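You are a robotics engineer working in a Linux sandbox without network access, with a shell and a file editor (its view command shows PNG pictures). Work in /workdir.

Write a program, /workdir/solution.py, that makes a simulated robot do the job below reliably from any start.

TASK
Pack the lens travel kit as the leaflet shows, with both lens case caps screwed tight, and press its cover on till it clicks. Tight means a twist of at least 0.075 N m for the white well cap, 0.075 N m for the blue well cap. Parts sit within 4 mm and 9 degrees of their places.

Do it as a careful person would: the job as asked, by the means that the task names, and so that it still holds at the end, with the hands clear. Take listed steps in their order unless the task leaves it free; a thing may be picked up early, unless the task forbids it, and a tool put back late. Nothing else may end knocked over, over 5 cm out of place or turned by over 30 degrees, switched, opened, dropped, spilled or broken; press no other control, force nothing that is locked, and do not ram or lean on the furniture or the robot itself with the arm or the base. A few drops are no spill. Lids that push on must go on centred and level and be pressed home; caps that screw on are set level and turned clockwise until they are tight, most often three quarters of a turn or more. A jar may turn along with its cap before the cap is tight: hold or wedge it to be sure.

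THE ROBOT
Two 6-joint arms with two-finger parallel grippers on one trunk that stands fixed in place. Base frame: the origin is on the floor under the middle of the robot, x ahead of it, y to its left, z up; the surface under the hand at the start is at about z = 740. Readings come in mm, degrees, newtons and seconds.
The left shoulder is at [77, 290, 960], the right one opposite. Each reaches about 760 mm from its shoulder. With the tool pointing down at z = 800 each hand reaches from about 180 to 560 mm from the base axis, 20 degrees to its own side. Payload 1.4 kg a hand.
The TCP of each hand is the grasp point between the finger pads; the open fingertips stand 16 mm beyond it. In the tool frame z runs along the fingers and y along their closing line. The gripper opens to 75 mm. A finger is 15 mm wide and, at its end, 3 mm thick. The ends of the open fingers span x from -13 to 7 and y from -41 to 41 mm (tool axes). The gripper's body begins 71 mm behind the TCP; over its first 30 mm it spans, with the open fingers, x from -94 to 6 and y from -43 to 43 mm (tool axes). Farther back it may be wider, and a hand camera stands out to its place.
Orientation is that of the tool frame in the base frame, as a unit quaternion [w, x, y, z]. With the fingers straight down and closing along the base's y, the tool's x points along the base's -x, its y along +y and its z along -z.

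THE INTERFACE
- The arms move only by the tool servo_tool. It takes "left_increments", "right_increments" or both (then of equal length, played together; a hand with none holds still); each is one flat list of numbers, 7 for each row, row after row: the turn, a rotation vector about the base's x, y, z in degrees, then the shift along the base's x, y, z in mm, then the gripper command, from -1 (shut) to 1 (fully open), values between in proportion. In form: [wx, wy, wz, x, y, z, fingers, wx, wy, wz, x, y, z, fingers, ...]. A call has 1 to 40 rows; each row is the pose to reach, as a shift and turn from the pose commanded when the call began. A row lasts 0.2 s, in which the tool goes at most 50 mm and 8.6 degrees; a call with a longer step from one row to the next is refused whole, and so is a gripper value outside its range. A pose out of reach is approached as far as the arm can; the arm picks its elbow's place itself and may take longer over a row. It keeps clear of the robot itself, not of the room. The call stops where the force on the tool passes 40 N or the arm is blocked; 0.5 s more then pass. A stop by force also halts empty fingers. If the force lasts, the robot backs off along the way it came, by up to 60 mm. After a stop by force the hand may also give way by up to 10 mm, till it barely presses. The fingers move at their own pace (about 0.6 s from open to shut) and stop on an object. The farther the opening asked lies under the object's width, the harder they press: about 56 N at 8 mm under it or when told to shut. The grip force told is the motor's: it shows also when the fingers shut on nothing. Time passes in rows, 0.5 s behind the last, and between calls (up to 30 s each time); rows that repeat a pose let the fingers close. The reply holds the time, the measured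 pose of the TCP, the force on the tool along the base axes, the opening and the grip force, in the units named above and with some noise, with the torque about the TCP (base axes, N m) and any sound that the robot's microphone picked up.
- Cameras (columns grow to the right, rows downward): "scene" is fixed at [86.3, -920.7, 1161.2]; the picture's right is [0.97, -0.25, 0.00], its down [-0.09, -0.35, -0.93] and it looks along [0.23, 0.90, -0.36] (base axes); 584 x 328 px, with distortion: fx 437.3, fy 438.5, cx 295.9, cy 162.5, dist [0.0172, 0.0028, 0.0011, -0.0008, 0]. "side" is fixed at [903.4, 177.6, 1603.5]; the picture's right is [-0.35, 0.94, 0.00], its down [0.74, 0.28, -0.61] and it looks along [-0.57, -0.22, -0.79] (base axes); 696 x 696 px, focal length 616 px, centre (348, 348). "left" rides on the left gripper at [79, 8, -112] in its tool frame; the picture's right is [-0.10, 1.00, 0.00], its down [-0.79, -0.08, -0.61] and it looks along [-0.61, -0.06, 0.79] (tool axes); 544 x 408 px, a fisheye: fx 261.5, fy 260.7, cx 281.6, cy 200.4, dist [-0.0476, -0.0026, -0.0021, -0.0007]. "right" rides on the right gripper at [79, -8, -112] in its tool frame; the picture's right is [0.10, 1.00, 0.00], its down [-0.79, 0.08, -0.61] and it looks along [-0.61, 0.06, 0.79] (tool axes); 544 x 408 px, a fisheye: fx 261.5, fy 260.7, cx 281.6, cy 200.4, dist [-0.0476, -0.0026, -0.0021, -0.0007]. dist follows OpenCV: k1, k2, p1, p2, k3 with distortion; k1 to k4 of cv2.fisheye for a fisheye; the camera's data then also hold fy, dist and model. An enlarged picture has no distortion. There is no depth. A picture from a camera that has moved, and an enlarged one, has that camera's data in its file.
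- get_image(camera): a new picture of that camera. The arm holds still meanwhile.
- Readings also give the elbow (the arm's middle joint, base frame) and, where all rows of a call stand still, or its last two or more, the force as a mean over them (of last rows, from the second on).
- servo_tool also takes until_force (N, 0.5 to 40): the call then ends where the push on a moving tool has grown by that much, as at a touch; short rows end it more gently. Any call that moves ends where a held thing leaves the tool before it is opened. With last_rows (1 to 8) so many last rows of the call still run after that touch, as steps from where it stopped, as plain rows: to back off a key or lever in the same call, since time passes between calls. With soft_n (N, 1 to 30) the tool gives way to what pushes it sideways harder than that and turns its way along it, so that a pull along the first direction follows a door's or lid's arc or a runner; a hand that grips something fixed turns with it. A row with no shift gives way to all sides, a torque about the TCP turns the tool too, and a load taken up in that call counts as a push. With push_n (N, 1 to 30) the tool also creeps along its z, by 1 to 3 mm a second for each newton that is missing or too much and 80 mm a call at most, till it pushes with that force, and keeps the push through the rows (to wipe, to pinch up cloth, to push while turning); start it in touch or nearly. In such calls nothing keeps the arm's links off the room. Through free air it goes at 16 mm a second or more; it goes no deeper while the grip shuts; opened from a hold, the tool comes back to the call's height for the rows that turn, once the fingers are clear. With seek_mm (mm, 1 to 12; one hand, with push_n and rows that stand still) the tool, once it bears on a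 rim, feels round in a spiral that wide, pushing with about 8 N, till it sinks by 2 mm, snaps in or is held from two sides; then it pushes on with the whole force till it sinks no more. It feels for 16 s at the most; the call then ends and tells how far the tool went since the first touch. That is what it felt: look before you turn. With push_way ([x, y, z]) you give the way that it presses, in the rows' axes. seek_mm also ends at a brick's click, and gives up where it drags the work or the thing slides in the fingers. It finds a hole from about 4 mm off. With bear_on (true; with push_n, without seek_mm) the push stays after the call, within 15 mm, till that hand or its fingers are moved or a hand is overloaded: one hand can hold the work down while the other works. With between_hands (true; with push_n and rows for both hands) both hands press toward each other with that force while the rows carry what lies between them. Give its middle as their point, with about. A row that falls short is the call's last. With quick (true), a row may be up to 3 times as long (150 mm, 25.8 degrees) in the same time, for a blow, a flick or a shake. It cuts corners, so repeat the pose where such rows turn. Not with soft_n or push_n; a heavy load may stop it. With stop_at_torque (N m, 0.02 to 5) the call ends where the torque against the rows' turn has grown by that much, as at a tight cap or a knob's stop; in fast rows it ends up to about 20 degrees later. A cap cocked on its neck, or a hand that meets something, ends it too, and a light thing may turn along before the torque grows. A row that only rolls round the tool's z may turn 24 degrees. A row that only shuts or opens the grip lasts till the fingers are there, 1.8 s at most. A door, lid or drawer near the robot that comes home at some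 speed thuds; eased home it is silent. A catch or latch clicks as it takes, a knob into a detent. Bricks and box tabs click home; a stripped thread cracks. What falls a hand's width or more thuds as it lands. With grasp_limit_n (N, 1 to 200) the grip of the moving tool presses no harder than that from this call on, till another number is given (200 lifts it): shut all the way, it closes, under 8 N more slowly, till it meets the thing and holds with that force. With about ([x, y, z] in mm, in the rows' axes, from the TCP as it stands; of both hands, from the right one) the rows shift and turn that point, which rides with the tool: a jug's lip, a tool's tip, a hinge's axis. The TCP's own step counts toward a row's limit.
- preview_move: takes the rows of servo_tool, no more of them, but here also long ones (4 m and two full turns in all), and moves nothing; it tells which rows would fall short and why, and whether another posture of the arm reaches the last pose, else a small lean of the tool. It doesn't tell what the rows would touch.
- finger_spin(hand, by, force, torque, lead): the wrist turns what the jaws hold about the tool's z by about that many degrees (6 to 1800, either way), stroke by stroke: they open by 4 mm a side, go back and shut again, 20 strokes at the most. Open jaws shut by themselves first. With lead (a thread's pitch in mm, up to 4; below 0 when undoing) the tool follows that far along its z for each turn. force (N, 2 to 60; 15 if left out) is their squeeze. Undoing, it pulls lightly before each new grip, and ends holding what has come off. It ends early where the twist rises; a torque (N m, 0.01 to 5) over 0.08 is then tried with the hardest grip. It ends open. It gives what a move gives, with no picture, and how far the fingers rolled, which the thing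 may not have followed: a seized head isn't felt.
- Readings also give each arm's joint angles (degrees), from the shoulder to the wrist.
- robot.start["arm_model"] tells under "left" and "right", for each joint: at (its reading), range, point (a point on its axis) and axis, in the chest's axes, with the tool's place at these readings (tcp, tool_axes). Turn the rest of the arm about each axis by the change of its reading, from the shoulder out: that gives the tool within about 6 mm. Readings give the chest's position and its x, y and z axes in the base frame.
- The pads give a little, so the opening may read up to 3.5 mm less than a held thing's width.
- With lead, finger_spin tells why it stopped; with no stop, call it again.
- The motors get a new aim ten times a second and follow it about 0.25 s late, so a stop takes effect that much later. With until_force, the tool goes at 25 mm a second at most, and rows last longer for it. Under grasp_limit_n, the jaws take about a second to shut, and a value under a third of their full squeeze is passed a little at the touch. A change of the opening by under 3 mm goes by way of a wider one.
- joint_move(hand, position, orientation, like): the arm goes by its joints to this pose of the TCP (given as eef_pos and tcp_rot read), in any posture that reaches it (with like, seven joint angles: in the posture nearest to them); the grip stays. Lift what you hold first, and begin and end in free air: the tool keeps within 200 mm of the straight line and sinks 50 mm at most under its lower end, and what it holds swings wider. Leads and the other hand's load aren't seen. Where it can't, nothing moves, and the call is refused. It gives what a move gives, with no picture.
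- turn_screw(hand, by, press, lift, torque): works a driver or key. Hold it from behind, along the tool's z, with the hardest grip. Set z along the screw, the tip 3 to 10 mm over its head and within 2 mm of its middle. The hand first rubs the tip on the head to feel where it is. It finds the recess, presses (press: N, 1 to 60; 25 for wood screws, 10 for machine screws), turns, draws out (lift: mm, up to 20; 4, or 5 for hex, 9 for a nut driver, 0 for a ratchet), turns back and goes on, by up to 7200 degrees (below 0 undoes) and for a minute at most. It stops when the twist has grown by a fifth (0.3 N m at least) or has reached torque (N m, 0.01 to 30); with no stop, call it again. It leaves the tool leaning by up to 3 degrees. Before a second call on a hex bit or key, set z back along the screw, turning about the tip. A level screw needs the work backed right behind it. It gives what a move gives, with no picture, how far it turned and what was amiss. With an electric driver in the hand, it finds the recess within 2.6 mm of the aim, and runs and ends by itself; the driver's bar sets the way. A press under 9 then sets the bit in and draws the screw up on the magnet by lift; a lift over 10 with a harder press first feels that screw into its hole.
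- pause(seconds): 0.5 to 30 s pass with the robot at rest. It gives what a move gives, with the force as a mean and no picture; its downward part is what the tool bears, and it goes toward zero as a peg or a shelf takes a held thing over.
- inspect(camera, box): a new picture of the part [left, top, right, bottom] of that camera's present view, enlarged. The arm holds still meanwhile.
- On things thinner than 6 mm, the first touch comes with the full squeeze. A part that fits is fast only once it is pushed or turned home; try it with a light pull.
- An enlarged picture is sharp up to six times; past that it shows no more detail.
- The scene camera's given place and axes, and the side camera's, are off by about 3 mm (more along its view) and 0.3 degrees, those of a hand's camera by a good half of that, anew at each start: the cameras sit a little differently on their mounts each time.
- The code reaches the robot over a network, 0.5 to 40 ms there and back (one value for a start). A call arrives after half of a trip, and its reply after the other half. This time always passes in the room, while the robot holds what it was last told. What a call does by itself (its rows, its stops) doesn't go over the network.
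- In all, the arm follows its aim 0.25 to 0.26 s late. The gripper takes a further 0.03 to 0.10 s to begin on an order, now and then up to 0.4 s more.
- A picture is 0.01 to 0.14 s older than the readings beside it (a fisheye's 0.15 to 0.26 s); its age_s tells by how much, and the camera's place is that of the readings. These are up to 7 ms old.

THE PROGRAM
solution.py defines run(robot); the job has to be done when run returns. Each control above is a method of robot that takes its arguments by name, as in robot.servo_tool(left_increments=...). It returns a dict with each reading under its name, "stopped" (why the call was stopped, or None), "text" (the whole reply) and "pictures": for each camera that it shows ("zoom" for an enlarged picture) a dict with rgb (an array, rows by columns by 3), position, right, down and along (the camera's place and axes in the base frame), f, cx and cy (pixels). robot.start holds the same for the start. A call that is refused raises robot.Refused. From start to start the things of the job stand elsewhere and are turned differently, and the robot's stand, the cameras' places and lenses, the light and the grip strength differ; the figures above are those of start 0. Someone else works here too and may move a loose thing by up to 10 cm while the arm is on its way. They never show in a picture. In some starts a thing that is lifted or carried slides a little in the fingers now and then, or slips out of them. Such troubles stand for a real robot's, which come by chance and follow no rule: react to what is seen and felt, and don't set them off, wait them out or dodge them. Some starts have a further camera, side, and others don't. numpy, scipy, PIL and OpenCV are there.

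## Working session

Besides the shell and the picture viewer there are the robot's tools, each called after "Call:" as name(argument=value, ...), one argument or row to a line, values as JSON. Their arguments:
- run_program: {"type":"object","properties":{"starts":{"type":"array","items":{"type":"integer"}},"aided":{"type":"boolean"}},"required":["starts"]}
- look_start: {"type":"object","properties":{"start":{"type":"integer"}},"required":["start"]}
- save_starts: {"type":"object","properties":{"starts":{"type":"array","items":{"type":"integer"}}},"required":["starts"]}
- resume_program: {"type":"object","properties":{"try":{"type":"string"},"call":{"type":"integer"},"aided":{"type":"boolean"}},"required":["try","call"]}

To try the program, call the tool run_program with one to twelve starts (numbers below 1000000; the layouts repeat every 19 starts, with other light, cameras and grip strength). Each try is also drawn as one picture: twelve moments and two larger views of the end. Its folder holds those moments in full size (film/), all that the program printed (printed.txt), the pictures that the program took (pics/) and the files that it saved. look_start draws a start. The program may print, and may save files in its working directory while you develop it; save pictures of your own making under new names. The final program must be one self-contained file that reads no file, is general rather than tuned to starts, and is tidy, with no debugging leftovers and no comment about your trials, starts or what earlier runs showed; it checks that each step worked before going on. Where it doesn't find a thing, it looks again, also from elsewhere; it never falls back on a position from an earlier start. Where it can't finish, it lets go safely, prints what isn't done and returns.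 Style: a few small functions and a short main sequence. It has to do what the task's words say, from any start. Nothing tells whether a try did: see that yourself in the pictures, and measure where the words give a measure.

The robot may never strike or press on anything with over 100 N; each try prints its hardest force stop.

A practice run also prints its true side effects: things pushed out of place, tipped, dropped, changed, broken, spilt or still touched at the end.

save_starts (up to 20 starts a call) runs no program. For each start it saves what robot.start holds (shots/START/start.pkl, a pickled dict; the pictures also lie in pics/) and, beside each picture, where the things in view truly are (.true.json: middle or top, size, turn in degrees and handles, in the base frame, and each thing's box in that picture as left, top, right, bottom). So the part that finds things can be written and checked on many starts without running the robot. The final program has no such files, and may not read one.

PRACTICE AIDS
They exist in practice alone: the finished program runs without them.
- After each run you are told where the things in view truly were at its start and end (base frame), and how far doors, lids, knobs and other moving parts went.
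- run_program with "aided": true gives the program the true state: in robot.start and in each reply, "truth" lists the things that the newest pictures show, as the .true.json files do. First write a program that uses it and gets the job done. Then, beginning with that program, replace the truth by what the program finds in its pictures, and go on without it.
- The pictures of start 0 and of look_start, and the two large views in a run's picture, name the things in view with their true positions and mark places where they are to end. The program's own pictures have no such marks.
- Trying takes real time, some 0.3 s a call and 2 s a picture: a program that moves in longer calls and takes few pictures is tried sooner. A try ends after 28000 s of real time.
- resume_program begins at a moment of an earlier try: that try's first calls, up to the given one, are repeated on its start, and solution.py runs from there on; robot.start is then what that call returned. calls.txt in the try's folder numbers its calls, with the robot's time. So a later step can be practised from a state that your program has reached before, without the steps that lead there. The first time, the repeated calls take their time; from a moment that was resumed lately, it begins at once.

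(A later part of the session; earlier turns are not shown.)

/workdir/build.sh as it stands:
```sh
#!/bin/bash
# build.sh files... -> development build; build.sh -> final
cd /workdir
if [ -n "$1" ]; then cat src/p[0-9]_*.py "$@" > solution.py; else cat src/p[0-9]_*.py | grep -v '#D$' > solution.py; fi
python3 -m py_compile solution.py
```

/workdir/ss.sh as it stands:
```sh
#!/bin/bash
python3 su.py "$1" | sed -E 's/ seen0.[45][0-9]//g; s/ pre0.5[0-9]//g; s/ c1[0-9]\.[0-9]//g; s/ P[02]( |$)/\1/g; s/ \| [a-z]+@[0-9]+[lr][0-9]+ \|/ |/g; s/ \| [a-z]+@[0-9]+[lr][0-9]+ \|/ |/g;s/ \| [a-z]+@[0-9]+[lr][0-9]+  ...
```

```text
truly, at the end (base frame, mm): travel kit base middle [428.0, 102.0, 752.0], turned 25.0 degrees; blue lens blister middle [380.0, 19.0, 770.0], turned 24.0 degrees; purple lens blister middle [415.0, 57.0, 770.0], turned 25.0 degrees; purple lens blister middle [423.0, 39.0, 770.0], turned 24.0 degrees; blue lens blister middle [363.0, 56.0, 770.0], turned 25.0 degrees; purple lens blister middle [399.0, 94.0, 770.0], turned 24.0 degrees; blue lens blister middle [371.0, 37.0, 770.0], turned 24.0 degrees; blue lens blister middle [355.0, 74.0, 770.0], turned 24.0 degrees; purple lens blister middle [407.0, 75.0, 770.0], turned 24.0 degrees; sealed solution bottle middle [337.0, 114.0, 781.0], turned 35.0 degrees; sealed saline bottle middle [377.0, 132.0, 781.0], turned -36.0 degrees; sealed cleaner bottle middle [419.0, 152.0, 781.0], turned -59.0 degrees; sealed drops bottle middle [455.0, 168.0, 776.0], turned 91.0 degrees; tweezers tube middle [485.0, 186.0, 779.0], turned -97.0 degrees; lens wand middle [500.0, 153.0, 774.0], turned -5.0 degrees; pocket mirror middle [460.0, 134.0, 778.0], turned 25.0 degrees



























































































































































































































































































































































































































































































































































































































































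











































































































































































































































































































































































































































































































































































































































































































































































































































































































































































































































































































































































































































































































































































































































































































































































































































































































































































































































































































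calls 816 real 2341 cpu 165

start 233: the program ran to its end; ended at 1268 s after 828 calls; force stops 0; side effects: none; picture: runs/042_start233/film.png
truly, at the start (base frame, mm): travel kit base middle [353.0, -58.0, 752.0], turned 6.0 degrees; blue lens blister middle [307.0, 300.0, 769.0], turned -93.0 degrees; purple lens blister middle [305.0, 256.0, 769.0], turned -93.0 degrees; purple lens blister middle [302.0, 212.0, 769.0], turned -93.0 degrees; blue lens blister middle [298.0, 124.0, 769.0], turned -93.0 degrees; purple lens blister middle [255.0, 303.0, 769.0], turned -93.0 degrees; blue lens blister middle [253.0, 259.0, 769.0], turned -93.0 degrees; blue lens blister middle [248.0, 171.0, 769.0], turned -93.0 degrees; purple lens blister middle [246.0, 127.0, 769.0], turned -93.0 degrees; sealed solution bottle middle [232.0, -303.0, 779.0], turned -49.0 degrees; sealed saline bottle middle [252.0, -192.0, 775.0], turned 86.0 degrees; sealed cleaner bottle middle [643.0, -499.0, 775.0], turned 108.0 degrees; sealed drops bottle middle [584.0, -398.0, 770.0], turned 73.0 degrees; tweezers tube middle [415.0, -383.0, 779.0], turned -90.0 degrees; lens wand middle [415.0, -448.0, 774.0], turned -90.0 degrees; pocket mirror middle [415.0, -303.0, 778.0], turned -90.0 degrees
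truly, at the end (base frame, mm): travel kit base middle [353.0, -53.0, 752.0], turned 5.0 degrees; blue lens blister middle [280.0, -115.0, 770.0], turned 5.0 degrees; purple lens blister middle [326.0, -90.0, 770.0], turned 4.0 degrees; purple lens blister middle [324.0, -71.0, 770.0], turned 5.0 degrees; blue lens blister middle [275.0, -55.0, 770.0], turned 5.0 degrees; purple lens blister middle [327.0, -111.0, 770.0], turned 5.0 degrees; blue lens blister middle [277.0, -75.0, 770.0], turned 5.0 degrees; blue lens blister middle [278.0, -95.0, 770.0], turned 5.0 degrees; purple lens blister middle [322.0, -51.0, 770.0], turned 5.0 degrees; sealed solution bottle middle [271.0, -12.0, 781.0], turned -89.0 degrees; sealed saline bottle middle [316.0, -8.0, 781.0], turned 31.0 degrees; sealed cleaner bottle middle [362.0, -3.0, 781.0], turned -127.0 degrees; sealed drops bottle middle [401.0, -1.0, 776.0], turned -177.0 degrees; tweezers tube middle [434.0, 6.0, 779.0], turned -29.0 degrees; lens wand middle [438.0, -29.0, 774.0], turned -26.0 degrees; pocket mirror middle [393.0, -33.0, 778.0], turned 5.0 degrees















































































































































































































































































































































































































































































































































































































































































































































































































































































































































































































































































































































































































































































































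























































































































































































































































































































































































































































































































































































































































































































































































































































































































































































































































































































































































































































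calls 828 real 2399 cpu 196

start 234: the program ran to its end; ended at 1199 s after 782 calls; force stops 0; side effects: none; picture: runs/042_start234/film.png
truly, at the start (base frame, mm): travel kit base middle [365.0, 96.0, 752.0], turned 167.0 degrees; blue lens blister middle [363.0, 435.0, 769.0], turned -90.0 degrees; purple lens blister middle [363.0, 391.0, 769.0], turned -90.0 degrees; purple lens blister middle [363.0, 347.0, 769.0], turned -90.0 degrees; blue lens blister middle [363.0, 259.0, 769.0], turned -90.0 degrees; purple lens blister middle [311.0, 435.0, 769.0], turned -90.0 degrees; blue lens blister middle [311.0, 391.0, 769.0], turned -90.0 degrees; blue lens blister middle [311.0, 303.0, 769.0], turned -90.0 degrees; purple lens blister middle [311.0, 259.0, 769.0], turned -90.0 degrees; sealed solution bottle middle [432.0, -304.0, 779.0], turned 89.0 degrees; sealed saline bottle middle [540.0, -181.0, 779.0], turned -131.0 degrees; sealed cleaner bottle middle [586.0, -393.0, 775.0], turned -17.0 degrees; sealed drops bottle middle [322.0, -355.0, 770.0], turned 57.0 degrees; tweezers tube middle [465.0, -233.0, 779.0], turned -90.0 degrees; lens wand middle [465.0, -298.0, 774.0], turned -90.0 degrees; pocket mirror middle [465.0, -153.0, 778.0], turned -90.0 degrees
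truly, at the end (base frame, mm): travel kit base middle [365.0, 97.0, 752.0], turned 168.0 degrees; blue lens blister middle [445.0, 95.0, 770.0], turned 168.0 degrees; purple lens blister middle [406.0, 145.0, 770.0], turned 167.0 degrees; purple lens blister middle [398.0, 105.0, 770.0], turned 167.0 degrees; blue lens blister middle [440.0, 76.0, 770.0], turned 168.0 degrees; purple lens blister middle [393.0, 86.0, 770.0], turned 168.0 degrees; blue lens blister middle [449.0, 116.0, 770.0], turned 168.0 degrees; blue lens blister middle [453.0, 135.0, 770.0], turned 167.0 degrees; purple lens blister middle [402.0, 126.0, 770.0], turned 168.0 degrees; sealed solution bottle middle [431.0, 33.0, 781.0], turned -44.0 degrees; sealed saline bottle middle [387.0, 42.0, 781.0], turned -99.0 degrees; sealed cleaner bottle middle [343.0, 52.0, 781.0], turned 90.0 degrees; sealed drops bottle middle [304.0, 60.0, 776.0], turned -121.0 degrees; tweezers tube middle [270.0, 64.0, 779.0], turned 137.0 degrees; lens wand middle [278.0, 99.0, 774.0], turned 62.0 degrees; pocket mirror middle [321.0, 90.0, 778.0], turned 168.0 degrees





































































































































































































































































































































































































































































































































































































































































































































































































































































































































































































































































































































































































































































































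

































































































































































































































































































































































































































































































































































































































































































































































































































































































































































































































































































































































































































































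calls 782 real 2294 cpu 192
```

```bash
cd /workdir; ./ss.sh '042*'
```

```text
042_start223 ROUND(0.82) | whic@106r5 l2:189 l0:80T l1:1T | bluc@177r25 c52.3 | bluc@185r25 c53.5 r5:179 r5:92T r0:-0T | blub@351l5 c23.7 | blub@357l5 c23.6 | cov@750l0 <774 heard: snap']> {DONE}
042_start224 ROUND(0.91) | whic@108r0 r1:197 r1:73T r0:-0T | bluc@177r5 r1:182 r1:88T r0:-0T | wip@531r20 HOP ROUND(0.90) | cov@795l15 <817 heard: snap']> {DONE}
042_start225 ROUND(0.88) | whic@108r10 r6:187 r6:83T r5:0T | bluc@181l0 l2:194 l2:76T l0:-0T | purb@429l0 pre0.44 | wip@529l15 P3 | cov@761l0 <785 heard: snap']> {DONE}
042_start226 ROUND(0.93) | whic@110r20 r25:142 r25:129T r26:1T | bluc@182r20 r10:192 r9:80T r10:-0T | blub@254l25 P3 {NOTE slid 0.61 [-0. -3. -0.  3. -0. -4.]} | swe@539r0 c22 ROUND(0.88) | salb@742r60 kr! kr! kr! kl! | cov@839l30 <863 heard: snap']> {DONE}
042_start227 ROUND(0.89) | whic@113r20 r25:148 r25:124T r26:1T | bluc@190r35 l10:197 l10:75T l10:1T | cov@768l15 <790 heard: snap']> {DONE}
042_start228 ROUND(0.84) | whic@109r0 r10:197 r4:73T r10:-0T | bluc@183r20 r1:197 r1:73T r1:-0T | cov@726l20 <752 heard: snap']> {DONE}
042_start229 ROUND(0.84) | whic@106r25 c34.3 | whic@112r15 c51.3 r1:184 r1:87T r0:0T | bluc@184r15 r5:187 r5:85T r5:-0T | wip@529r0 {NOTE slid 0.89 [ 1. -0.  0. -0. -0. -5.]} | cov@735l25 <757 heard: snap']> {DONE}
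042_start230 ROUND(0.97) | whic@113r45 r1:179 r5:92T r0:-0T | bluc@185r0 r1:197 r1:74T r0:1T | cov@738l30 <762 heard: snap']> {DONE}
042_start231 ROUND(0.86) | whic@107r0 r1:182 r1:89T r0:-0T | bluc@177r0 r6:187 r6:83T r5:0T | cov@718l15 {NOTE slid 0.99 [-0. -0.  0. -0. -0. -5.]} <740 heard: snap']> {DONE}
042_start232 ROUND(0.88) | whic@117r40 l1:187 l0:66 l1:17T l1:1T | bluc@215r35 l6:195 l5:75T l5:1T | cov@782l0 <806 heard: snap']> {DONE}
042_start233 ROUND(0.75) | whic@107r20 r1:187 r1:84T r0:-0T | bluc@176r15 r0:187 r1:83T r1:-0T | blub@247l0 {NOTE slid 0.81 [ 0. -1. -0. -5.  0.  1.]} | cov@738l10 <751 row 9 (left hand): the held thing left the tool; the commanded pose i> {Trouble with the cover: the left arm was stopped: stopped in row 9 (le} ROUND(0.85) | cov@793l10 <816 heard: snap']> {DONE}
042_start234 ROUND(0.77) | whic@110r15 l1:182 l1:88T l0:-0T | bluc@193r35 l0:197 l0:74T l0:1T | cov@747l0 <772 heard: snap']> {DONE}
```

View /workdir/runs/042_start234/film.png

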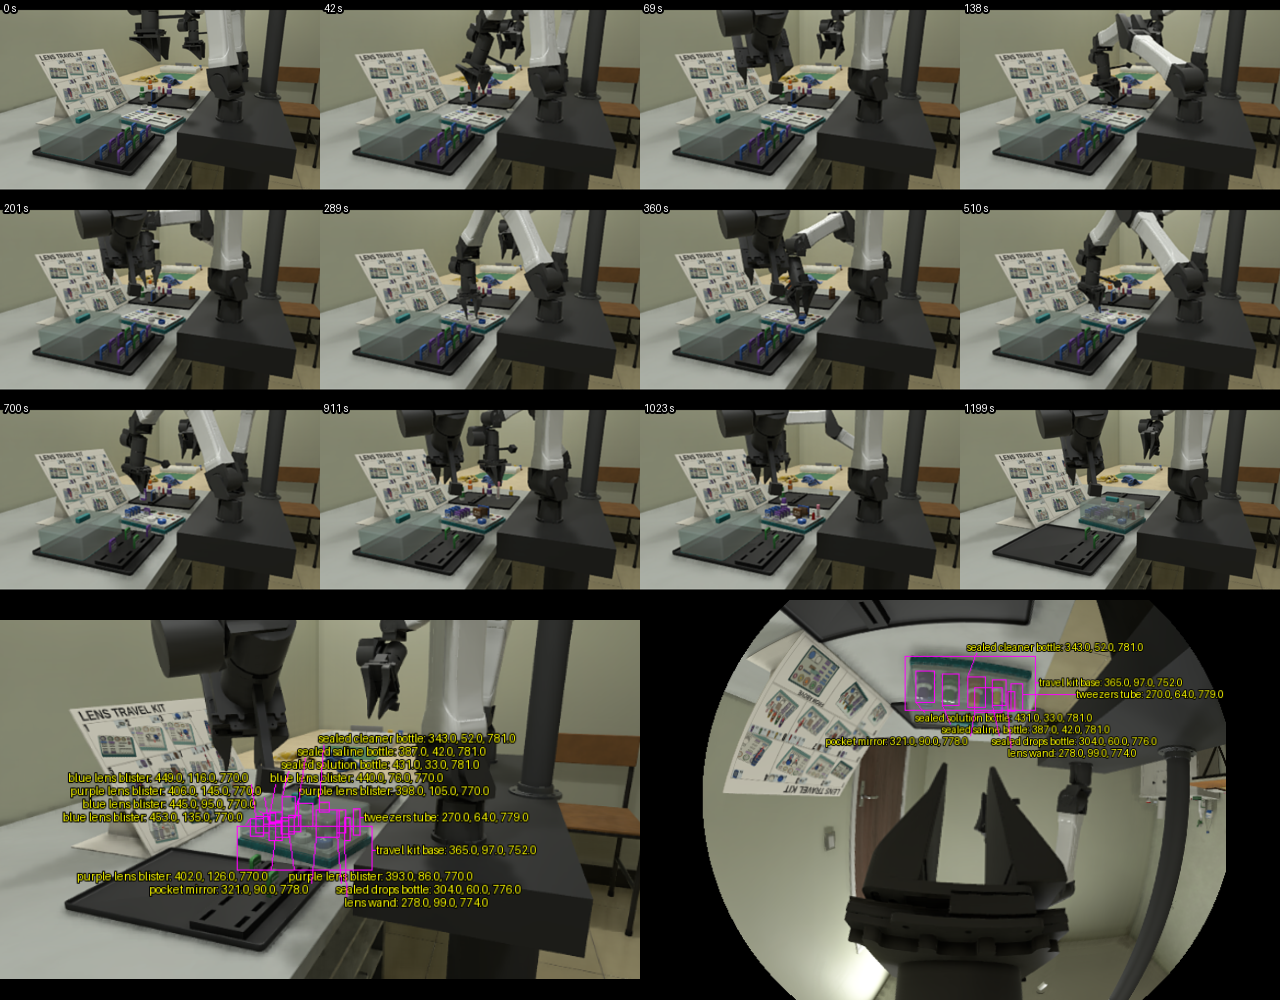

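```bash
cd /workdir && ./build.sh && wc -l solution.py && awk 'length>120' solution.py; grep -n "print(\|REC\|#D\|truth\|open(\|start [0-9]\|lean(" solution.py; python3 - <<'E'
import ast,re
s=open('/workdir/solution.py').read();t=ast.parse(s)
names=[n.name for n in ast.walk(t) if isinstance(n,(ast.FunctionDef,ast.ClassDef))]+[x.id for n in t.body if isinstance(n,ast.Assign) for x in ast.walk(n.targets[0]) if isinstance(x,ast.Name)]
print([n for n in names if len(re.findall(r'\b%s\b'%n,s))<2])
print(sorted(((n.end_lineno-n.lineno+1,n.name) for n in ast.walk(t) if isinstance(n,ast.FunctionDef)),reverse=True)[:6])
E
ls runs/042_start234 | head; sed -n '/^TIGHT/,/def over_seat/p' solution.py
```

```text
1427 solution.py
1409:            print(f'Trouble with the {part.name}: {trouble}.')
1424:        print('The kit is packed and its cover has clicked on.')
1427:        print(f'Stopped: {trouble}. Not done:', ', '.join(part.name for part in bench.parts if not part.packed))
[]
[(28, 'leaflet_parts'), (26, 'fit'), (24, 'insert'), (23, 'trace'), (23, 'peck'), (22, 'outline')]
calls.txt
film
film.png
log00.pkl
log01.pkl
log02.pkl
log03.pkl
log04.pkl
log05.pkl
log06.pkl
TIGHT = 0.18  # N m; well over what the caps need, as the torque is only reckoned from the motors
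PADS = shift(z=10)  # Where the fingers hold a part, in the tool's frame.

# Where to look for a part that may have slid in the fingers: sideways, up, swivelled, and how far about.
SLIDES = [(0, 0, 0, 3), (0, 0, 0, 9), (0, -5, 0, 3), (0, -10, 0, 3), (0, 4, 0, 3),
          (-9, 0, 0, 6), (9, 0, 0, 6), (0, -3, -10, 6), (0, -3, 10, 6)]


class Errand:
    """The way of one part, from where it stands to its seat.

    gripped is its pose in the tool's frame when it was picked up, held that when it was last seen.
    """

    def __init__(self, bench, part):
        self.bench, self.part, self.planner = bench, part, Planner(bench, part)
        self.hand, self.gripped, self.held, self.turned = None, None, None, 0

    @property
    def seat(self):
        return self.bench.kit.pose @ self.part.seat

    def close_on(self, width):
        self.hand.grip(0)
        if not self.part.holds[0].width - 3.5 < self.hand.gap < width + 0.5:
            self.hand.grip(self.hand.gap + 8)
            raise Trouble('the fingers missed it')

    def hover(self, part, tool):
        """Comes down over this pose on a part, and makes sure of the part's place on the way."""
        hand, views = self.hand, []
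        T, part.pose = part.pose, None
        for go in (hand.fly, hand.move):
            go(shift(z=42) @ T @ tool)
            views.insert(0, self.bench.look_at(hand, part, T))
            T = stand(views, part, T, 8).pose
            if stand(views[:1], part, T, 3).score < 0.35 or paint_share(views[0], part, T) < 0.15:
                raise Trouble(f'lost sight of the {part.name}')
        part.pose = T

    def approach(self, grip):
        self.hand = grip.hand
        self.bench.use(self.hand)
        self.hand.opening = self.planner.opening(grip.width, self.part.pose @ grip.reach)
        self.hover(self.part, grip.reach)

    def pick(self, grip):
        part, hand = self.part, self.hand
        T, part.pose = part.pose, None
        hand.settle(T @ grip.reach)
        self.close_on(grip.width)
        x, _, z = (inv(hand.pose) @ T @ grip.reach)[:3, 3]
        self.held = self.gripped = shift(x, 0, z) @ inv(grip.tool)
        part.showing = part.solids
        hand.move(shift(z=25) @ hand.pose, step=8)

    def check_held(self):
        if self.hand.gap < 2:
            raise Trouble('it slipped out of the fingers')

    def fly(self, T):
        """Carries the part to above pose T. The cover has to clear what stands in the kit."""
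        self.hand.fly(T @ inv(self.held), CRUISE + 40 * (self.part.solids is HANDLE))
        self.check_held()

    def follow_kit(self, T):
        """Makes sure of the kit's place, with the part at pose T in the way."""
        self.bench.follow_kit(self.hand, [apply(T, corners) for corners, _ in self.part.showing])

    def pictures(self, T):
        """Close pictures of the part at about pose T, also from the idle hand if that sees the kit."""
        bench, hand, other = self.bench, self.hand, self.bench.other_hand(self.hand)
        gripper = list(apply(hand.pose, finger_solids(hand.gap) + hand.body))
        views = [bench.look_at(hand, self.part, T)]
        if bench.sight_kit(other, [apply(T, corners) for corners, _ in self.part.showing] + gripper):
            views.append(bench.look_at(other, self.part, T, gripper))
        return views

    def sight_held(self):
        """Looks how the part sits in the fingers. It may slide and swivel along the pads, but hardly across them."""
        hand, on_pads = self.hand, inv(PADS) @ self.gripped
        self.follow_kit(hand.pose @ self.held)
        views, pads = self.pictures(hand.pose @ self.held), hand.pose @ PADS
        self.check_held()
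        solids = [(apply(on_pads, corners), paint) for corners, paint in self.part.solids]
        spread = ([3, 3, 3] if self.part.solids is CASE else [0.2, 1, 0.2]) + [1.5, 0.6, 1.5]
        sideways = np.cross(pads[:3, 1], [0, 0, 1])
        fits = [fit(views, solids, shift(*x * sideways + [0, 0, z]) @ pads @ turn(y=swivel), spread, reach)
                for x, z, swivel, reach in SLIDES]
        seen = max(fits, key=lambda f: f.count * f.support * math.exp(-norm(change(pads, f.pose)) / 14))
        self.held = inv(hand.pose) @ seen.pose @ on_pads if seen.support > 0.4 else self.gripped

    def over_seat(self, height):
```

Call:
run_program(
  starts=[235,236,237,238,239,240,241,242,243,244,245,246],
)

```text
start 235: the program ran to its end; ended at 1176 s after 786 calls; force stops 0; side effects: none; picture: runs/043_start235/film.png
truly, at the start (base frame, mm): travel kit base middle [414.0, 144.0, 752.0], turned -107.0 degrees; blue lens blister middle [343.0, 502.0, 769.0], turned -89.0 degrees; purple lens blister middle [343.0, 458.0, 769.0], turned -89.0 degrees; purple lens blister middle [344.0, 414.0, 769.0], turned -89.0 degrees; blue lens blister middle [346.0, 326.0, 769.0], turned -89.0 degrees; purple lens blister middle [291.0, 502.0, 769.0], turned -89.0 degrees; blue lens blister middle [291.0, 458.0, 769.0], turned -89.0 degrees; blue lens blister middle [293.0, 370.0, 769.0], turned -89.0 degrees; purple lens blister middle [294.0, 326.0, 769.0], turned -89.0 degrees; sealed solution bottle middle [413.0, -321.0, 775.0], turned 141.0 degrees; sealed saline bottle middle [270.0, 39.0, 775.0], turned 85.0 degrees; sealed cleaner bottle middle [352.0, -16.0, 775.0], turned 174.0 degrees; sealed drops bottle middle [281.0,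 -264.0, 774.0], turned -46.0 degrees; tweezers tube middle [465.0, -183.0, 779.0], turned -90.0 degrees; lens wand middle [465.0, -248.0, 774.0], turned -90.0 degrees; pocket mirror middle [465.0, -103.0, 778.0], turned -90.0 degrees
truly, at the end (base frame, mm): travel kit base middle [403.0, 146.0, 752.0], turned -105.0 degrees; blue lens blister middle [427.0, 220.0, 770.0], turned -105.0 degrees; purple lens blister middle [395.0, 179.0, 770.0], turned -105.0 degrees; purple lens blister middle [376.0, 185.0, 770.0], turned -105.0 degrees; blue lens blister middle [388.0, 230.0, 770.0], turned -105.0 degrees; purple lens blister middle [357.0, 189.0, 770.0], turned -105.0 degrees; blue lens blister middle [369.0, 236.0, 770.0], turned -105.0 degrees; blue lens blister middle [408.0, 226.0, 770.0], turned -105.0 degrees; purple lens blister middle [415.0, 174.0, 770.0], turned -105.0 degrees; sealed solution bottle middle [470.0, 209.0, 781.0], turned -98.0 degrees; sealed saline bottle middle [458.0, 165.0, 781.0], turned -65.0 degrees; sealed cleaner bottle middle [446.0, 122.0, 781.0], turned 38.0 degrees; sealed drops bottle middle [436.0, 83.0, 776.0], turned -76.0 degrees; tweezers tube middle [431.0, 49.0, 779.0], turned 0.0 degrees; lens wand middle [397.0, 59.0, 774.0], turned -75.0 degrees; pocket mirror middle [408.0, 101.0, 778.0], turned -105.0 degrees
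The kit is packed and its cover has clicked on.

start 236: the program ran to its end; ended at 1221 s after 786 calls; force stops 0; side effects: none; picture: runs/043_start236/film.png
truly, at the start (base frame, mm): travel kit base middle [353.0, -40.0, 752.0], turned 62.0 degrees; blue lens blister middle [300.0, 355.0, 769.0], turned -91.0 degrees; purple lens blister middle [300.0, 311.0, 769.0], turned -91.0 degrees; purple lens blister middle [299.0, 267.0, 769.0], turned -91.0 degrees; blue lens blister middle [299.0, 179.0, 769.0], turned -91.0 degrees; purple lens blister middle [248.0, 355.0, 769.0], turned -91.0 degrees; blue lens blister middle [248.0, 311.0, 769.0], turned -91.0 degrees; blue lens blister middle [247.0, 223.0, 769.0], turned -91.0 degrees; purple lens blister middle [247.0, 179.0, 769.0], turned -91.0 degrees; sealed solution bottle middle [606.0, -443.0, 775.0], turned -70.0 degrees; sealed saline bottle middle [189.0, -393.0, 775.0], turned -149.0 degrees; sealed cleaner bottle middle [639.0, -291.0, 775.0], turned 151.0 degrees; sealed drops bottle middle [503.0, -118.0, 770.0], turned 154.0 degrees; tweezers tube middle [415.0, -333.0, 779.0], turned -90.0 degrees; lens wand middle [415.0, -398.0, 774.0], turned -90.0 degrees; pocket mirror middle [415.0, -253.0, 778.0], turned -90.0 degrees
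truly, at the end (base frame, mm): travel kit base middle [347.0, -31.0, 752.0], turned 59.0 degrees; blue lens blister middle [304.0, -97.0, 770.0], turned 59.0 degrees; purple lens blister middle [346.0, -65.0, 770.0], turned 60.0 degrees; purple lens blister middle [363.0, -75.0, 770.0], turned 59.0 degrees; blue lens blister middle [356.0, -127.0, 770.0], turned 59.0 degrees; purple lens blister middle [328.0, -55.0, 770.0], turned 59.0 degrees; blue lens blister middle [339.0, -117.0, 770.0], turned 59.0 degrees; blue lens blister middle [322.0, -107.0, 770.0], turned 59.0 degrees; purple lens blister middle [380.0, -85.0, 770.0], turned 60.0 degrees; sealed solution bottle middle [266.0, -74.0, 781.0], turned 79.0 degrees; sealed saline bottle middle [288.0, -35.0, 781.0], turned -179.0 degrees; sealed cleaner bottle middle [312.0, 4.0, 781.0], turned -134.0 degrees; sealed drops bottle middle [332.0, 38.0, 776.0], turned -56.0 degrees; tweezers tube middle [347.0, 70.0, 779.0], turned 149.0 degrees; lens wand middle [377.0, 51.0, 774.0], turned 0.0 degrees; pocket mirror middle [354.0, 13.0, 778.0], turned 60.0 degrees
The kit is packed and its cover has clicked on.

start 237: the program ran to its end; ended at 1830 s after 1171 calls; force stops 0; side effects: none; picture: runs/043_start237/film.png
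truly, at the start (base frame, mm): travel kit base middle [473.0, -55.0, 752.0], turned -169.0 degrees; blue lens blister middle [400.0, 304.0, 769.0], turned -92.0 degrees; purple lens blister middle [398.0, 260.0, 769.0], turned -92.0 degrees; purple lens blister middle [397.0, 216.0, 769.0], turned -92.0 degrees; blue lens blister middle [394.0, 128.0, 769.0], turned -92.0 degrees; purple lens blister middle [348.0, 306.0, 769.0], turned -92.0 degrees; blue lens blister middle [347.0, 262.0, 769.0], turned -92.0 degrees; blue lens blister middle [343.0, 174.0, 769.0], turned -92.0 degrees; purple lens blister middle [342.0, 130.0, 769.0], turned -92.0 degrees; sealed solution bottle middle [594.0, -522.0, 775.0], turned 53.0 degrees; sealed saline bottle middle [312.0, -20.0, 775.0], turned 87.0 degrees; sealed cleaner bottle middle [738.0, -477.0, 775.0], turned 109.0 degrees; sealed drops bottle middle [488.0, -203.0, 770.0], turned 101.0 degrees; tweezers tube middle [515.0, -383.0, 779.0], turned -90.0 degrees; lens wand middle [515.0, -448.0, 774.0], turned -90.0 degrees; pocket mirror middle [515.0, -303.0, 778.0], turned -90.0 degrees
truly, at the end (base frame, mm): travel kit base middle [473.0, -51.0, 752.0], turned -168.0 degrees; blue lens blister middle [546.0, -19.0, 770.0], turned -167.0 degrees; purple lens blister middle [494.0, -9.0, 770.0], turned -167.0 degrees; purple lens blister middle [490.0, 10.0, 770.0], turned -168.0 degrees; blue lens blister middle [550.0, -39.0, 770.0], turned -167.0 degrees; purple lens blister middle [499.0, -30.0, 770.0], turned -168.0 degrees; blue lens blister middle [542.0, 0.0, 770.0], turned -168.0 degrees; blue lens blister middle [537.0, 20.0, 770.0], turned -168.0 degrees; purple lens blister middle [503.0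, -49.0, 770.0], turned -168.0 degrees; sealed solution bottle middle [594.0, -522.0, 775.0], turned 53.0 degrees; sealed saline bottle middle [312.0, -20.0, 775.0], turned 87.0 degrees; sealed cleaner bottle middle [738.0, -477.0, 775.0], turned 109.0 degrees; sealed drops bottle middle [488.0, -203.0, 770.0], turned 101.0 degrees; tweezers tube middle [399.0, -121.0, 779.0], turned -33.0 degrees; lens wand middle [519.0, -311.0, 764.0], turned -74.0 degrees; pocket mirror middle [435.0, -75.0, 778.0], turned -168.0 degrees
Trouble with the white cap: lost sight of the white cap.
Trouble with the wand: the right arm was stopped: stopped in row 24 (right hand): the held thing left the tool; the commanded pose is now the measured one.
Trouble with the wand: lost sight of the wand.
Trouble with the wand: cannot find the wand.
Trouble with the wand: lost sight of the wand.
Trouble with the wand: cannot find the wand.
Stopped: the wand could not be packed. Not done: wand, solution bottle, saline bottle, cleaner bottle, drops bottle, cover

start 238: the program ran to its end; ended at 1350 s after 904 calls; force stops 0; side effects: none; picture: runs/043_start238/film.png
truly, at the start (base frame, mm): travel kit base middle [540.0, 28.0, 752.0], turned -97.0 degrees; blue lens blister middle [459.0, 388.0, 769.0], turned -91.0 degrees; purple lens blister middle [458.0, 344.0, 769.0], turned -91.0 degrees; purple lens blister middle [458.0, 300.0, 769.0], turned -91.0 degrees; blue lens blister middle [457.0, 212.0, 769.0], turned -91.0 degrees; purple lens blister middle [407.0, 389.0, 769.0], turned -91.0 degrees; blue lens blister middle [406.0, 345.0, 769.0], turned -91.0 degrees; blue lens blister middle [405.0, 257.0, 769.0], turned -91.0 degrees; purple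 lens blister middle [405.0, 213.0, 769.0], turned -91.0 degrees; sealed solution bottle middle [388.0, -327.0, 779.0], turned -70.0 degrees; sealed saline bottle middle [400.0, -461.0, 775.0], turned 124.0 degrees; sealed cleaner bottle middle [810.0, -287.0, 775.0], turned 73.0 degrees; sealed drops bottle middle [470.0, -353.0, 774.0], turned 83.0 degrees; tweezers tube middle [565.0, -283.0, 779.0], turned -90.0 degrees; lens wand middle [565.0, -348.0, 774.0], turned -90.0 degrees; pocket mirror middle [565.0, -203.0, 778.0], turned -90.0 degrees
truly, at the end (base frame, mm): travel kit base middle [523.0, 30.0, 752.0], turned -94.0 degrees; blue lens blister middle [514.0, 108.0, 770.0], turned -94.0 degrees; purple lens blister middle [489.0, 63.0, 770.0], turned -94.0 degrees; purple lens blister middle [509.0, 61.0, 770.0], turned -94.0 degrees; blue lens blister middle [534.0, 107.0, 770.0], turned -95.0 degrees; purple lens blister middle [469.0, 64.0, 770.0], turned -95.0 degrees; blue lens blister middle [493.0, 110.0, 770.0], turned -95.0 degrees; blue lens blister middle [474.0, 112.0, 770.0], turned -95.0 degrees; purple lens blister middle [530.0, 60.0, 770.0], turned -94.0 degrees; sealed solution bottle middle [577.0, 104.0, 781.0], turned 46.0 degrees; sealed saline bottle middle [574.0, 60.0, 781.0], turned -105.0 degrees; sealed cleaner bottle middle [570.0, 15.0, 781.0], turned 177.0 degrees; sealed drops bottle middle [568.0, -26.0, 776.0], turned 18.0 degrees; tweezers tube middle [569.0, -60.0, 779.0], turned -64.0 degrees; lens wand middle [533.0, -57.0, 774.0], turned -64.0 degrees; pocket mirror middle [537.0, -13.0, 778.0], turned -94.0 degrees
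Trouble with the cover: lost sight of the cover.
The kit is packed and its cover has clicked on.

start 239: the program ran to its end; ended at 1191 s after 778 calls; force stops 0; side effects: none; picture: runs/043_start239/film.png
truly, at the start (base frame, mm): travel kit base middle [388.0, 41.0, 752.0], turned 103.0 degrees; blue lens blister middle [307.0, 426.0, 769.0], turned -89.0 degrees; purple lens blister middle [308.0, 382.0, 769.0], turned -89.0 degrees; purple lens blister middle [309.0, 338.0, 769.0], turned -89.0 degrees; blue lens blister middle [311.0, 250.0, 769.0], turned -89.0 degrees; purple lens blister middle [255.0, 425.0, 769.0], turned -89.0 degrees; blue lens blister middle [256.0, 381.0, 769.0], turned -89.0 degrees; blue lens blister middle [258.0, 293.0, 769.0], turned -89.0 degrees; purple lens blister middle [259.0, 249.0, 769.0], turned -89.0 degrees; sealed solution bottle middle [623.0, -217.0, 775.0], turned -49.0 degrees; sealed saline bottle middle [464.0, -408.0, 775.0], turned -164.0 degrees; sealed cleaner bottle middle [329.0, -131.0, 779.0], turned 26.0 degrees; sealed drops bottle middle [313.0, -286.0, 774.0], turned 44.0 degrees; tweezers tube middle [415.0, -233.0, 779.0], turned -90.0 degrees; lens wand middle [415.0, -298.0, 774.0], turned -90.0 degrees; pocket mirror middle [415.0, -153.0, 778.0], turned -90.0 degrees
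truly, at the end (base frame, mm): travel kit base middle [384.0, 39.0, 752.0], turned 102.0 degrees; blue lens blister middle [416.0, -33.0, 770.0], turned 103.0 degrees; purple lens blister middle [406.0, 14.0, 770.0], turned 102.0 degrees; purple lens blister middle [425.0, 18.0, 770.0], turned 103.0 degrees; blue lens blister middle [436.0, -29.0, 770.0], turned 102.0 degrees; purple lens blister middle [386.0, 10.0, 770.0], turned 102.0 degrees; blue lens blister middle [396.0, -37.0, 770.0], turned 102.0 degrees; blue lens blister middle [455.0, -26.0, 770.0], turned 101.0 degrees; purple lens blister middle [445.0, 22.0, 770.0], turned 101.0 degrees; sealed solution bottle middle [353.0, -47.0, 781.0], turned 53.0 degrees; sealed saline bottle middle [343.0, -3.0, 781.0], turned -63.0 degrees; sealed cleaner bottle middle [334.0, 41.0, 781.0], turned 38.0 degrees; sealed drops bottle middle [326.0, 80.0, 776.0], turned -125.0 degrees; tweezers tube middle [316.0, 112.0, 779.0], turned 131.0 degrees; lens wand middle [350.0, 120.0, 774.0], turned 26.0 degrees; pocket mirror middle [360.0, 77.0, 778.0], turned 102.0 degrees
The kit is packed and its cover has clicked on.

start 240: the program ran to its end; ended at 1164 s after 801 calls; force stops 0; side effects: none; picture: runs/043_start240/film.png
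truly, at the start (base frame, mm): travel kit base middle [526.0, -25.0, 752.0], turned -119.0 degrees; blue lens blister middle [449.0, 343.0, 769.0], turned -86.0 degrees; purple lens blister middle [451.0, 299.0, 769.0], turned -86.0 degrees; purple lens blister middle [454.0, 255.0, 769.0], turned -86.0 degrees; blue lens blister middle [460.0, 167.0, 769.0], turned -86.0 degrees; purple lens blister middle [397.0, 340.0, 769.0], turned -86.0 degrees; blue lens blister middle [400.0, 296.0, 769.0], turned -86.0 degrees; blue lens blister middle [405.0, 208.0, 769.0], turned -86.0 degrees; purple lens blister middle [408.0, 164.0, 769.0], turned -86.0 degrees; sealed solution bottle middle [483.0, -257.0, 779.0], turned 41.0 degrees; sealed saline bottle middle [666.0, -309.0, 779.0], turned -163.0 degrees; sealed cleaner bottle middle [467.0, -362.0, 779.0], turned 41.0 degrees; sealed drops bottle middle [635.0, -189.0, 770.0], turned -80.0 degrees; tweezers tube middle [565.0, -333.0, 779.0], turned -90.0 degrees; lens wand middle [565.0, -398.0, 774.0], turned -90.0 degrees; pocket mirror middle [565.0, -253.0, 778.0], turned -90.0 degrees
truly, at the end (base frame, mm): travel kit base middle [514.0, -22.0, 752.0], turned -118.0 degrees; blue lens blister middle [554.0, 45.0, 770.0], turned -117.0 degrees; purple lens blister middle [514.0, 11.0, 770.0], turned -118.0 degrees; purple lens blister middle [496.0, 21.0, 770.0], turned -118.0 degrees; blue lens blister middle [519.0, 63.0, 770.0], turned -118.0 degrees; purple lens blister middle [478.0, 31.0, 770.0], turned -118.0 degrees; blue lens blister middle [501.0, 72.0, 770.0], turned -118.0 degrees; blue lens blister middle [537.0, 54.0, 770.0], turned -118.0 degrees; purple lens blister middle [532.0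, 3.0, 770.0], turned -118.0 degrees; sealed solution bottle middle [593.0, 25.0, 781.0], turned 13.0 degrees; sealed saline bottle middle [572.0, -15.0, 781.0], turned -130.0 degrees; sealed cleaner bottle middle [551.0, -55.0, 781.0], turned 13.0 degrees; sealed drops bottle middle [533.0, -90.0, 776.0], turned -32.0 degrees; tweezers tube middle [520.0, -123.0, 779.0], turned -71.0 degrees; lens wand middle [488.0, -106.0, 774.0], turned -57.0 degrees; pocket mirror middle [509.0, -66.0, 778.0], turned -117.0 degrees
The kit is packed and its cover has clicked on.

start 241: the program ran to its end; ended at 1403 s after 920 calls; force stops 0; side effects: none; picture: runs/043_start241/film.png
truly, at the start (base frame, mm): travel kit base middle [540.0, -18.0, 752.0], turned 168.0 degrees; blue lens blister middle [463.0, 335.0, 769.0], turned -90.0 degrees; purple lens blister middle [463.0, 291.0, 769.0], turned -90.0 degrees; purple lens blister middle [463.0, 247.0, 769.0], turned -90.0 degrees; blue lens blister middle [463.0, 159.0, 769.0], turned -90.0 degrees; purple lens blister middle [411.0, 335.0, 769.0], turned -90.0 degrees; blue lens blister middle [411.0, 291.0, 769.0], turned -90.0 degrees; blue lens blister middle [411.0, 203.0, 769.0], turned -90.0 degrees; purple lens blister middle [411.0, 159.0, 769.0], turned -90.0 degrees; sealed solution bottle middle [601.0, -318.0, 779.0], turned 38.0 degrees; sealed saline bottle middle [422.0, -341.0, 779.0], turned -55.0 degrees; sealed cleaner bottle middle [727.0, -350.0, 775.0], turned 53.0 degrees; sealed drops bottle middle [430.0, -154.0, 770.0], turned -66.0 degrees; tweezers tube middle [538.0, -351.0, 779.0], turned -88.0 degrees; lens wand middle [540.0, -416.0, 774.0], turned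 -88.0 degrees; pocket mirror middle [535.0, -271.0, 778.0], turned -88.0 degrees
truly, at the end (base frame, mm): travel kit base middle [541.0, -17.0, 752.0], turned 167.0 degrees; blue lens blister middle [626.0, 0.0, 770.0], turned 167.0 degrees; purple lens blister middle [579.0, 10.0, 770.0], turned 167.0 degrees; purple lens blister middle [584.0, 30.0, 770.0], turned 167.0 degrees; blue lens blister middle [621.0, -20.0, 770.0], turned 167.0 degrees; purple lens blister middle [574.0, -9.0, 770.0], turned 166.0 degrees; blue lens blister middle [630.0, 19.0, 770.0], turned 167.0 degrees; blue lens blister middle [616.0, -39.0, 770.0], turned 167.0 degrees; purple lens blister middle [570.0, -28.0, 770.0], turned 167.0 degrees; sealed solution bottle middle [606.0, -82.0, 781.0], turned 55.0 degrees; sealed saline bottle middle [562.0, -71.0, 781.0], turned 36.0 degrees; sealed cleaner bottle middle [518.0, -61.0, 781.0], turned 115.0 degrees; sealed drops bottle middle [479.0, -53.0, 776.0], turned -169.0 degrees; tweezers tube middle [445.0, -49.0, 779.0], turned -42.0 degrees; lens wand middle [453.0, -13.0, 774.0], turned -41.0 degrees; pocket mirror middle [496.0, -23.0, 778.0], turned 166.0 degrees
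Trouble with the blue cap: lost sight of the blue cap.
The kit is packed and its cover has clicked on.

start 242: the program ran to its end; ended at 1191 s after 795 calls; force stops 0; side effects: none; picture: runs/043_start242/film.png
truly, at the start (base frame, mm): travel kit base middle [317.0, 102.0, 752.0], turned -68.0 degrees; blue lens blister middle [299.0, 479.0, 769.0], turned -86.0 degrees; purple lens blister middle [302.0, 435.0, 769.0], turned -86.0 degrees; purple lens blister middle [304.0, 391.0, 769.0], turned -86.0 degrees; blue lens blister middle [310.0, 303.0, 769.0], turned -86.0 degrees; purple lens blister middle [247.0, 475.0, 769.0], turned -86.0 degrees; blue lens blister middle [250.0, 431.0, 769.0], turned -86.0 degrees; blue lens blister middle [255.0, 344.0, 769.0], turned -86.0 degrees; purple lens blister middle [258.0, 300.0, 769.0], turned -86.0 degrees; sealed solution bottle middle [518.0, -359.0, 775.0], turned 18.0 degrees; sealed saline bottle middle [473.0, 35.0, 775.0], turned -32.0 degrees; sealed cleaner bottle middle [313.0, -220.0, 779.0], turned 113.0 degrees; sealed drops bottle middle [480.0, -70.0, 774.0], turned -13.0 degrees; tweezers tube middle [415.0, -183.0, 779.0], turned -90.0 degrees; lens wand middle [415.0, -248.0, 774.0], turned -90.0 degrees; pocket mirror middle [415.0, -103.0, 778.0], turned -90.0 degrees
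truly, at the end (base frame, mm): travel kit base middle [316.0, 100.0, 752.0], turned -67.0 degrees; blue lens blister middle [289.0, 174.0, 770.0], turned -67.0 degrees; purple lens blister middle [289.0, 122.0, 770.0], turned -67.0 degrees; purple lens blister middle [270.0, 114.0, 770.0], turned -67.0 degrees; blue lens blister middle [252.0, 159.0, 770.0], turned -68.0 degrees; purple lens blister middle [308.0, 130.0, 770.0], turned -67.0 degrees; blue lens blister middle [271.0, 167.0, 770.0], turned -68.0 degrees; blue lens blister middle [234.0, 150.0, 770.0], turned -67.0 degrees; purple lens blister middle [252.0, 107.0, 770.0], turned -68.0 degrees; sealed solution bottle middle [330.0, 191.0, 781.0], turned 161.0 degrees; sealed saline bottle middle [347.0, 149.0, 781.0], turned -144.0 degrees; sealed cleaner bottle middle [364.0, 108.0, 781.0], turned 45.0 degrees; sealed drops bottle middle [380.0, 70.0, 776.0], turned -21.0 degrees; tweezers tube middle [397.0, 40.0, 779.0], turned -97.0 degrees; lens wand middle [364.0, 27.0, 774.0], turned -81.0 degrees; pocket mirror middle [346.0, 68.0, 778.0], turned -67.0 degrees
The kit is packed and its cover has clicked on.

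start 243: the program ran to its end; ended at 1260 s after 834 calls; force stops 0; side effects: none; picture: runs/043_start243/film.png
truly, at the start (base frame, mm): travel kit base middle [377.0, -69.0, 752.0], turned -90.0 degrees; blue lens blister middle [303.0, 295.0, 769.0], turned -91.0 degrees; purple lens blister middle [303.0, 251.0, 769.0], turned -91.0 degrees; purple lens blister middle [302.0, 207.0, 769.0], turned -91.0 degrees; blue lens blister middle [300.0, 119.0, 769.0], turned -91.0 degrees; purple lens blister middle [251.0, 296.0, 769.0], turned -91.0 degrees; blue lens blister middle [251.0, 252.0, 769.0], turned -91.0 degrees; blue lens blister middle [249.0, 164.0, 769.0], turned -91.0 degrees; purple lens blister middle [248.0, 120.0, 769.0], turned -91.0 degrees; sealed solution bottle middle [446.0, -560.0, 775.0], turned 126.0 degrees; sealed saline bottle middle [490.0, -155.0, 775.0], turned -105.0 degrees; sealed cleaner bottle middle [277.0, -565.0, 775.0], turned -166.0 degrees; sealed drops bottle middle [654.0, -344.0, 770.0], turned -50.0 degrees; tweezers tube middle [398.0, -361.0, 779.0], turned -86.0 degrees; lens wand middle [402.0, -426.0, 774.0], turned -86.0 degrees; pocket mirror middle [393.0, -281.0, 778.0], turned -86.0 degrees
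truly, at the end (base frame, mm): travel kit base middle [374.0, -68.0, 752.0], turned -89.0 degrees; blue lens blister middle [376.0, 11.0, 770.0], turned -89.0 degrees; purple lens blister middle [357.0, -37.0, 770.0], turned -89.0 degrees; purple lens blister middle [337.0, -38.0, 770.0], turned -89.0 degrees; blue lens blister middle [356.0, 10.0, 770.0], turned -89.0 degrees; purple lens blister middle [316.0, -38.0, 770.0], turned -89.0 degrees; blue lens blister middle [316.0, 9.0, 770.0], turned -89.0 degrees; blue lens blister middle [336.0, 10.0, 770.0], turned -89.0 degrees; purple lens blister middle [377.0, -37.0, 770.0], turned -89.0 degrees; sealed solution bottle middle [419.0, 11.0, 781.0], turned 7.0 degrees; sealed saline bottle middle [421.0, -34.0, 781.0], turned -88.0 degrees; sealed cleaner bottle middle [421.0, -79.0, 781.0], turned -119.0 degrees; sealed drops bottle middle [424.0, -118.0, 776.0], turned -50.0 degrees; tweezers tube middle [428.0, -153.0, 779.0], turned 170.0 degrees; lens wand middle [392.0, -153.0, 774.0], turned -70.0 degrees; pocket mirror middle [390.0, -109.0, 778.0], turned -88.0 degrees
The kit is packed and its cover has clicked on.

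start 244: the program ran to its end; ended at 1143 s after 782 calls; force stops 0; side effects: none; picture: runs/043_start244/film.png
truly, at the start (base frame, mm): travel kit base middle [313.0, 69.0, 752.0], turned -70.0 degrees; blue lens blister middle [306.0, 440.0, 769.0], turned -89.0 degrees; purple lens blister middle [307.0, 396.0, 769.0], turned -89.0 degrees; purple lens blister middle [308.0, 352.0, 769.0], turned -89.0 degrees; blue lens blister middle [310.0, 264.0, 769.0], turned -89.0 degrees; purple lens blister middle [254.0, 439.0, 769.0], turned -89.0 degrees; blue lens blister middle [255.0, 395.0, 769.0], turned -89.0 degrees; blue lens blister middle [257.0, 307.0, 769.0], turned -89.0 degrees; purple lens blister middle [258.0, 263.0, 769.0], turned -89.0 degrees; sealed solution bottle middle [492.0, -17.0, 775.0], turned -10.0 degrees; sealed saline bottle middle [500.0, -172.0, 779.0], turned 98.0 degrees; sealed cleaner bottle middle [456.0, -296.0, 779.0], turned 83.0 degrees; sealed drops bottle middle [437.0, -397.0, 770.0], turned 148.0 degrees; tweezers tube middle [415.0, -233.0, 779.0], turned -90.0 degrees; lens wand middle [415.0, -298.0, 774.0], turned -90.0 degrees; pocket mirror middle [415.0, -153.0, 778.0], turned -90.0 degrees
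truly, at the end (base frame, mm): travel kit base middle [310.0, 68.0, 752.0], turned -70.0 degrees; blue lens blister middle [269.0, 136.0, 770.0], turned -70.0 degrees; purple lens blister middle [285.0, 91.0, 770.0], turned -70.0 degrees; purple lens blister middle [266.0, 84.0, 770.0], turned -70.0 degrees; blue lens blister middle [250.0, 129.0, 770.0], turned -70.0 degrees; purple lens blister middle [247.0, 77.0, 770.0], turned -70.0 degrees; blue lens blister middle [288.0, 143.0, 770.0], turned -70.0 degrees; blue lens blister middle [231.0, 123.0, 770.0], turned -70.0 degrees; purple lens blister middle [304.0, 97.0, 770.0], turned -70.0 degrees; sealed solution bottle middle [329.0, 158.0, 781.0], turned 84.0 degrees; sealed saline bottle middle [345.0, 115.0, 781.0], turned 117.0 degrees; sealed cleaner bottle middle [360.0, 72.0, 781.0], turned -33.0 degrees; sealed drops bottle middle [372.0, 34.0, 776.0], turned -177.0 degrees; tweezers tube middle [388.0, 4.0, 779.0], turned 140.0 degrees; lens wand middle [355.0, -8.0, 774.0], turned 95.0 degrees; pocket mirror middle [339.0, 33.0, 778.0], turned -70.0 degrees
The kit is packed and its cover has clicked on.

start 245: the program ran to its end; ended at 2397 s after 1639 calls; force stops 0; side effects: none; picture: runs/043_start245/film.png
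truly, at the start (base frame, mm): travel kit base middle [550.0, 24.0, 752.0], turned -99.0 degrees; blue lens blister middle [444.0, 369.0, 769.0], turned -88.0 degrees; purple lens blister middle [445.0, 325.0, 769.0], turned -88.0 degrees; purple lens blister middle [447.0, 281.0, 769.0], turned -88.0 degrees; blue lens blister middle [449.0, 194.0, 769.0], turned -88.0 degrees; purple lens blister middle [392.0, 368.0, 769.0], turned -88.0 degrees; blue lens blister middle [393.0, 324.0, 769.0], turned -88.0 degrees; blue lens blister middle [396.0, 236.0, 769.0], turned -88.0 degrees; purple lens blister middle [397.0, 192.0, 769.0], turned -88.0 degrees; sealed solution bottle middle [417.0, -353.0, 779.0], turned 167.0 degrees; sealed saline bottle middle [821.0, -241.0, 775.0], turned 106.0 degrees; sealed cleaner bottle middle [509.0, -242.0, 779.0], turned 118.0 degrees; sealed drops bottle middle [425.0, -227.0, 774.0], turned -21.0 degrees; tweezers tube middle [562.0, -269.0, 779.0], turned -90.0 degrees; lens wand middle [562.0, -334.0, 774.0], turned -90.0 degrees; pocket mirror middle [561.0, -189.0, 778.0], turned -90.0 degrees
truly, at the end (base frame, mm): travel kit base middle [543.0, 28.0, 752.0], turned -97.0 degrees; blue lens blister middle [557.0, 105.0, 770.0], turned -97.0 degrees; purple lens blister middle [491.0, 66.0, 770.0], turned -97.0 degrees; purple lens blister middle [511.0, 63.0, 770.0], turned -97.0 degrees; blue lens blister middle [537.0, 107.0, 770.0], turned -97.0 degrees; purple lens blister middle [531.0, 61.0, 770.0], turned -98.0 degrees; blue lens blister middle [497.0, 113.0, 770.0], turned -98.0 degrees; blue lens blister middle [517.0, 111.0, 770.0], turned -98.0 degrees; purple lens blister middle [551.0, 57.0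, 770.0], turned -97.0 degrees; sealed solution bottle middle [601.0, 100.0, 781.0], turned 143.0 degrees; sealed saline bottle middle [594.0, 55.0, 781.0], turned 118.0 degrees; sealed cleaner bottle middle [589.0, 10.0, 781.0], turned 79.0 degrees; sealed drops bottle middle [583.0, -29.0, 776.0], turned 30.0 degrees; tweezers tube middle [583.0, -63.0, 779.0], turned -52.0 degrees; lens wand middle [548.0, -59.0, 774.0], turned 23.0 degrees; pocket mirror middle [553.0, -15.0, 778.0], turned -97.0 degrees
Trouble with the white cap: it would not go in.
Trouble with the white cap: it would not go in.
Trouble with the white cap: it would not go in.
Trouble with the mirror: lost sight of the mirror.
The kit is packed and its cover has clicked on.

start 246: the program ran to its end; ended at 1191 s after 797 calls; force stops 0; side effects: none; picture: runs/043_start246/film.png
truly, at the start (base frame, mm): travel kit base middle [444.0, -22.0, 752.0], turned 82.0 degrees; blue lens blister middle [344.0, 353.0, 769.0], turned -90.0 degrees; purple lens blister middle [344.0, 309.0, 769.0], turned -90.0 degrees; purple lens blister middle [344.0, 265.0, 769.0], turned -90.0 degrees; blue lens blister middle [344.0, 177.0, 769.0], turned -90.0 degrees; purple lens blister middle [292.0, 353.0, 769.0], turned -90.0 degrees; blue lens blister middle [292.0, 309.0, 769.0], turned -90.0 degrees; blue lens blister middle [292.0, 221.0, 769.0], turned -90.0 degrees; purple lens blister middle [292.0, 177.0, 769.0], turned -90.0 degrees; sealed solution bottle middle [298.0, -376.0, 779.0], turned -168.0 degrees; sealed saline bottle middle [647.0, -322.0, 775.0], turned -53.0 degrees; sealed cleaner bottle middle [516.0, -363.0, 779.0], turned -76.0 degrees; sealed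 drops bottle middle [540.0, -499.0, 770.0], turned -69.0 degrees; tweezers tube middle [465.0, -333.0, 779.0], turned -90.0 degrees; lens wand middle [465.0, -398.0, 774.0], turned -90.0 degrees; pocket mirror middle [465.0, -253.0, 778.0], turned -90.0 degrees
truly, at the end (base frame, mm): travel kit base middle [433.0, -21.0, 752.0], turned 80.0 degrees; blue lens blister middle [455.0, -104.0, 770.0], turned 80.0 degrees; purple lens blister middle [444.0, -53.0, 770.0], turned 80.0 degrees; purple lens blister middle [424.0, -49.0, 770.0], turned 80.0 degrees; blue lens blister middle [475.0, -107.0, 770.0], turned 80.0 degrees; purple lens blister middle [464.0, -56.0, 770.0], turned 80.0 degrees; blue lens blister middle [435.0, -100.0, 770.0], turned 80.0 degrees; blue lens blister middle [416.0, -96.0, 770.0], turned 80.0 degrees; purple lens blister middle [483.0, -60.0, 770.0], turned 80.0 degrees; sealed solution bottle middle [372.0, -89.0, 781.0], turned 167.0 degrees; sealed saline bottle middle [379.0, -45.0, 781.0], turned 28.0 degrees; sealed cleaner bottle middle [387.0, 0.0, 781.0], turned 109.0 degrees; sealed drops bottle middle [394.0, 39.0, 776.0], turned -49.0 degrees; tweezers tube middle [396.0, 73.0, 779.0], turned -86.0 degrees; lens wand middle [432.0, 67.0, 774.0], turned 36.0 degrees; pocket mirror middle [424.0, 23.0, 778.0], turned 80.0 degrees
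The kit is packed and its cover has clicked on.
```

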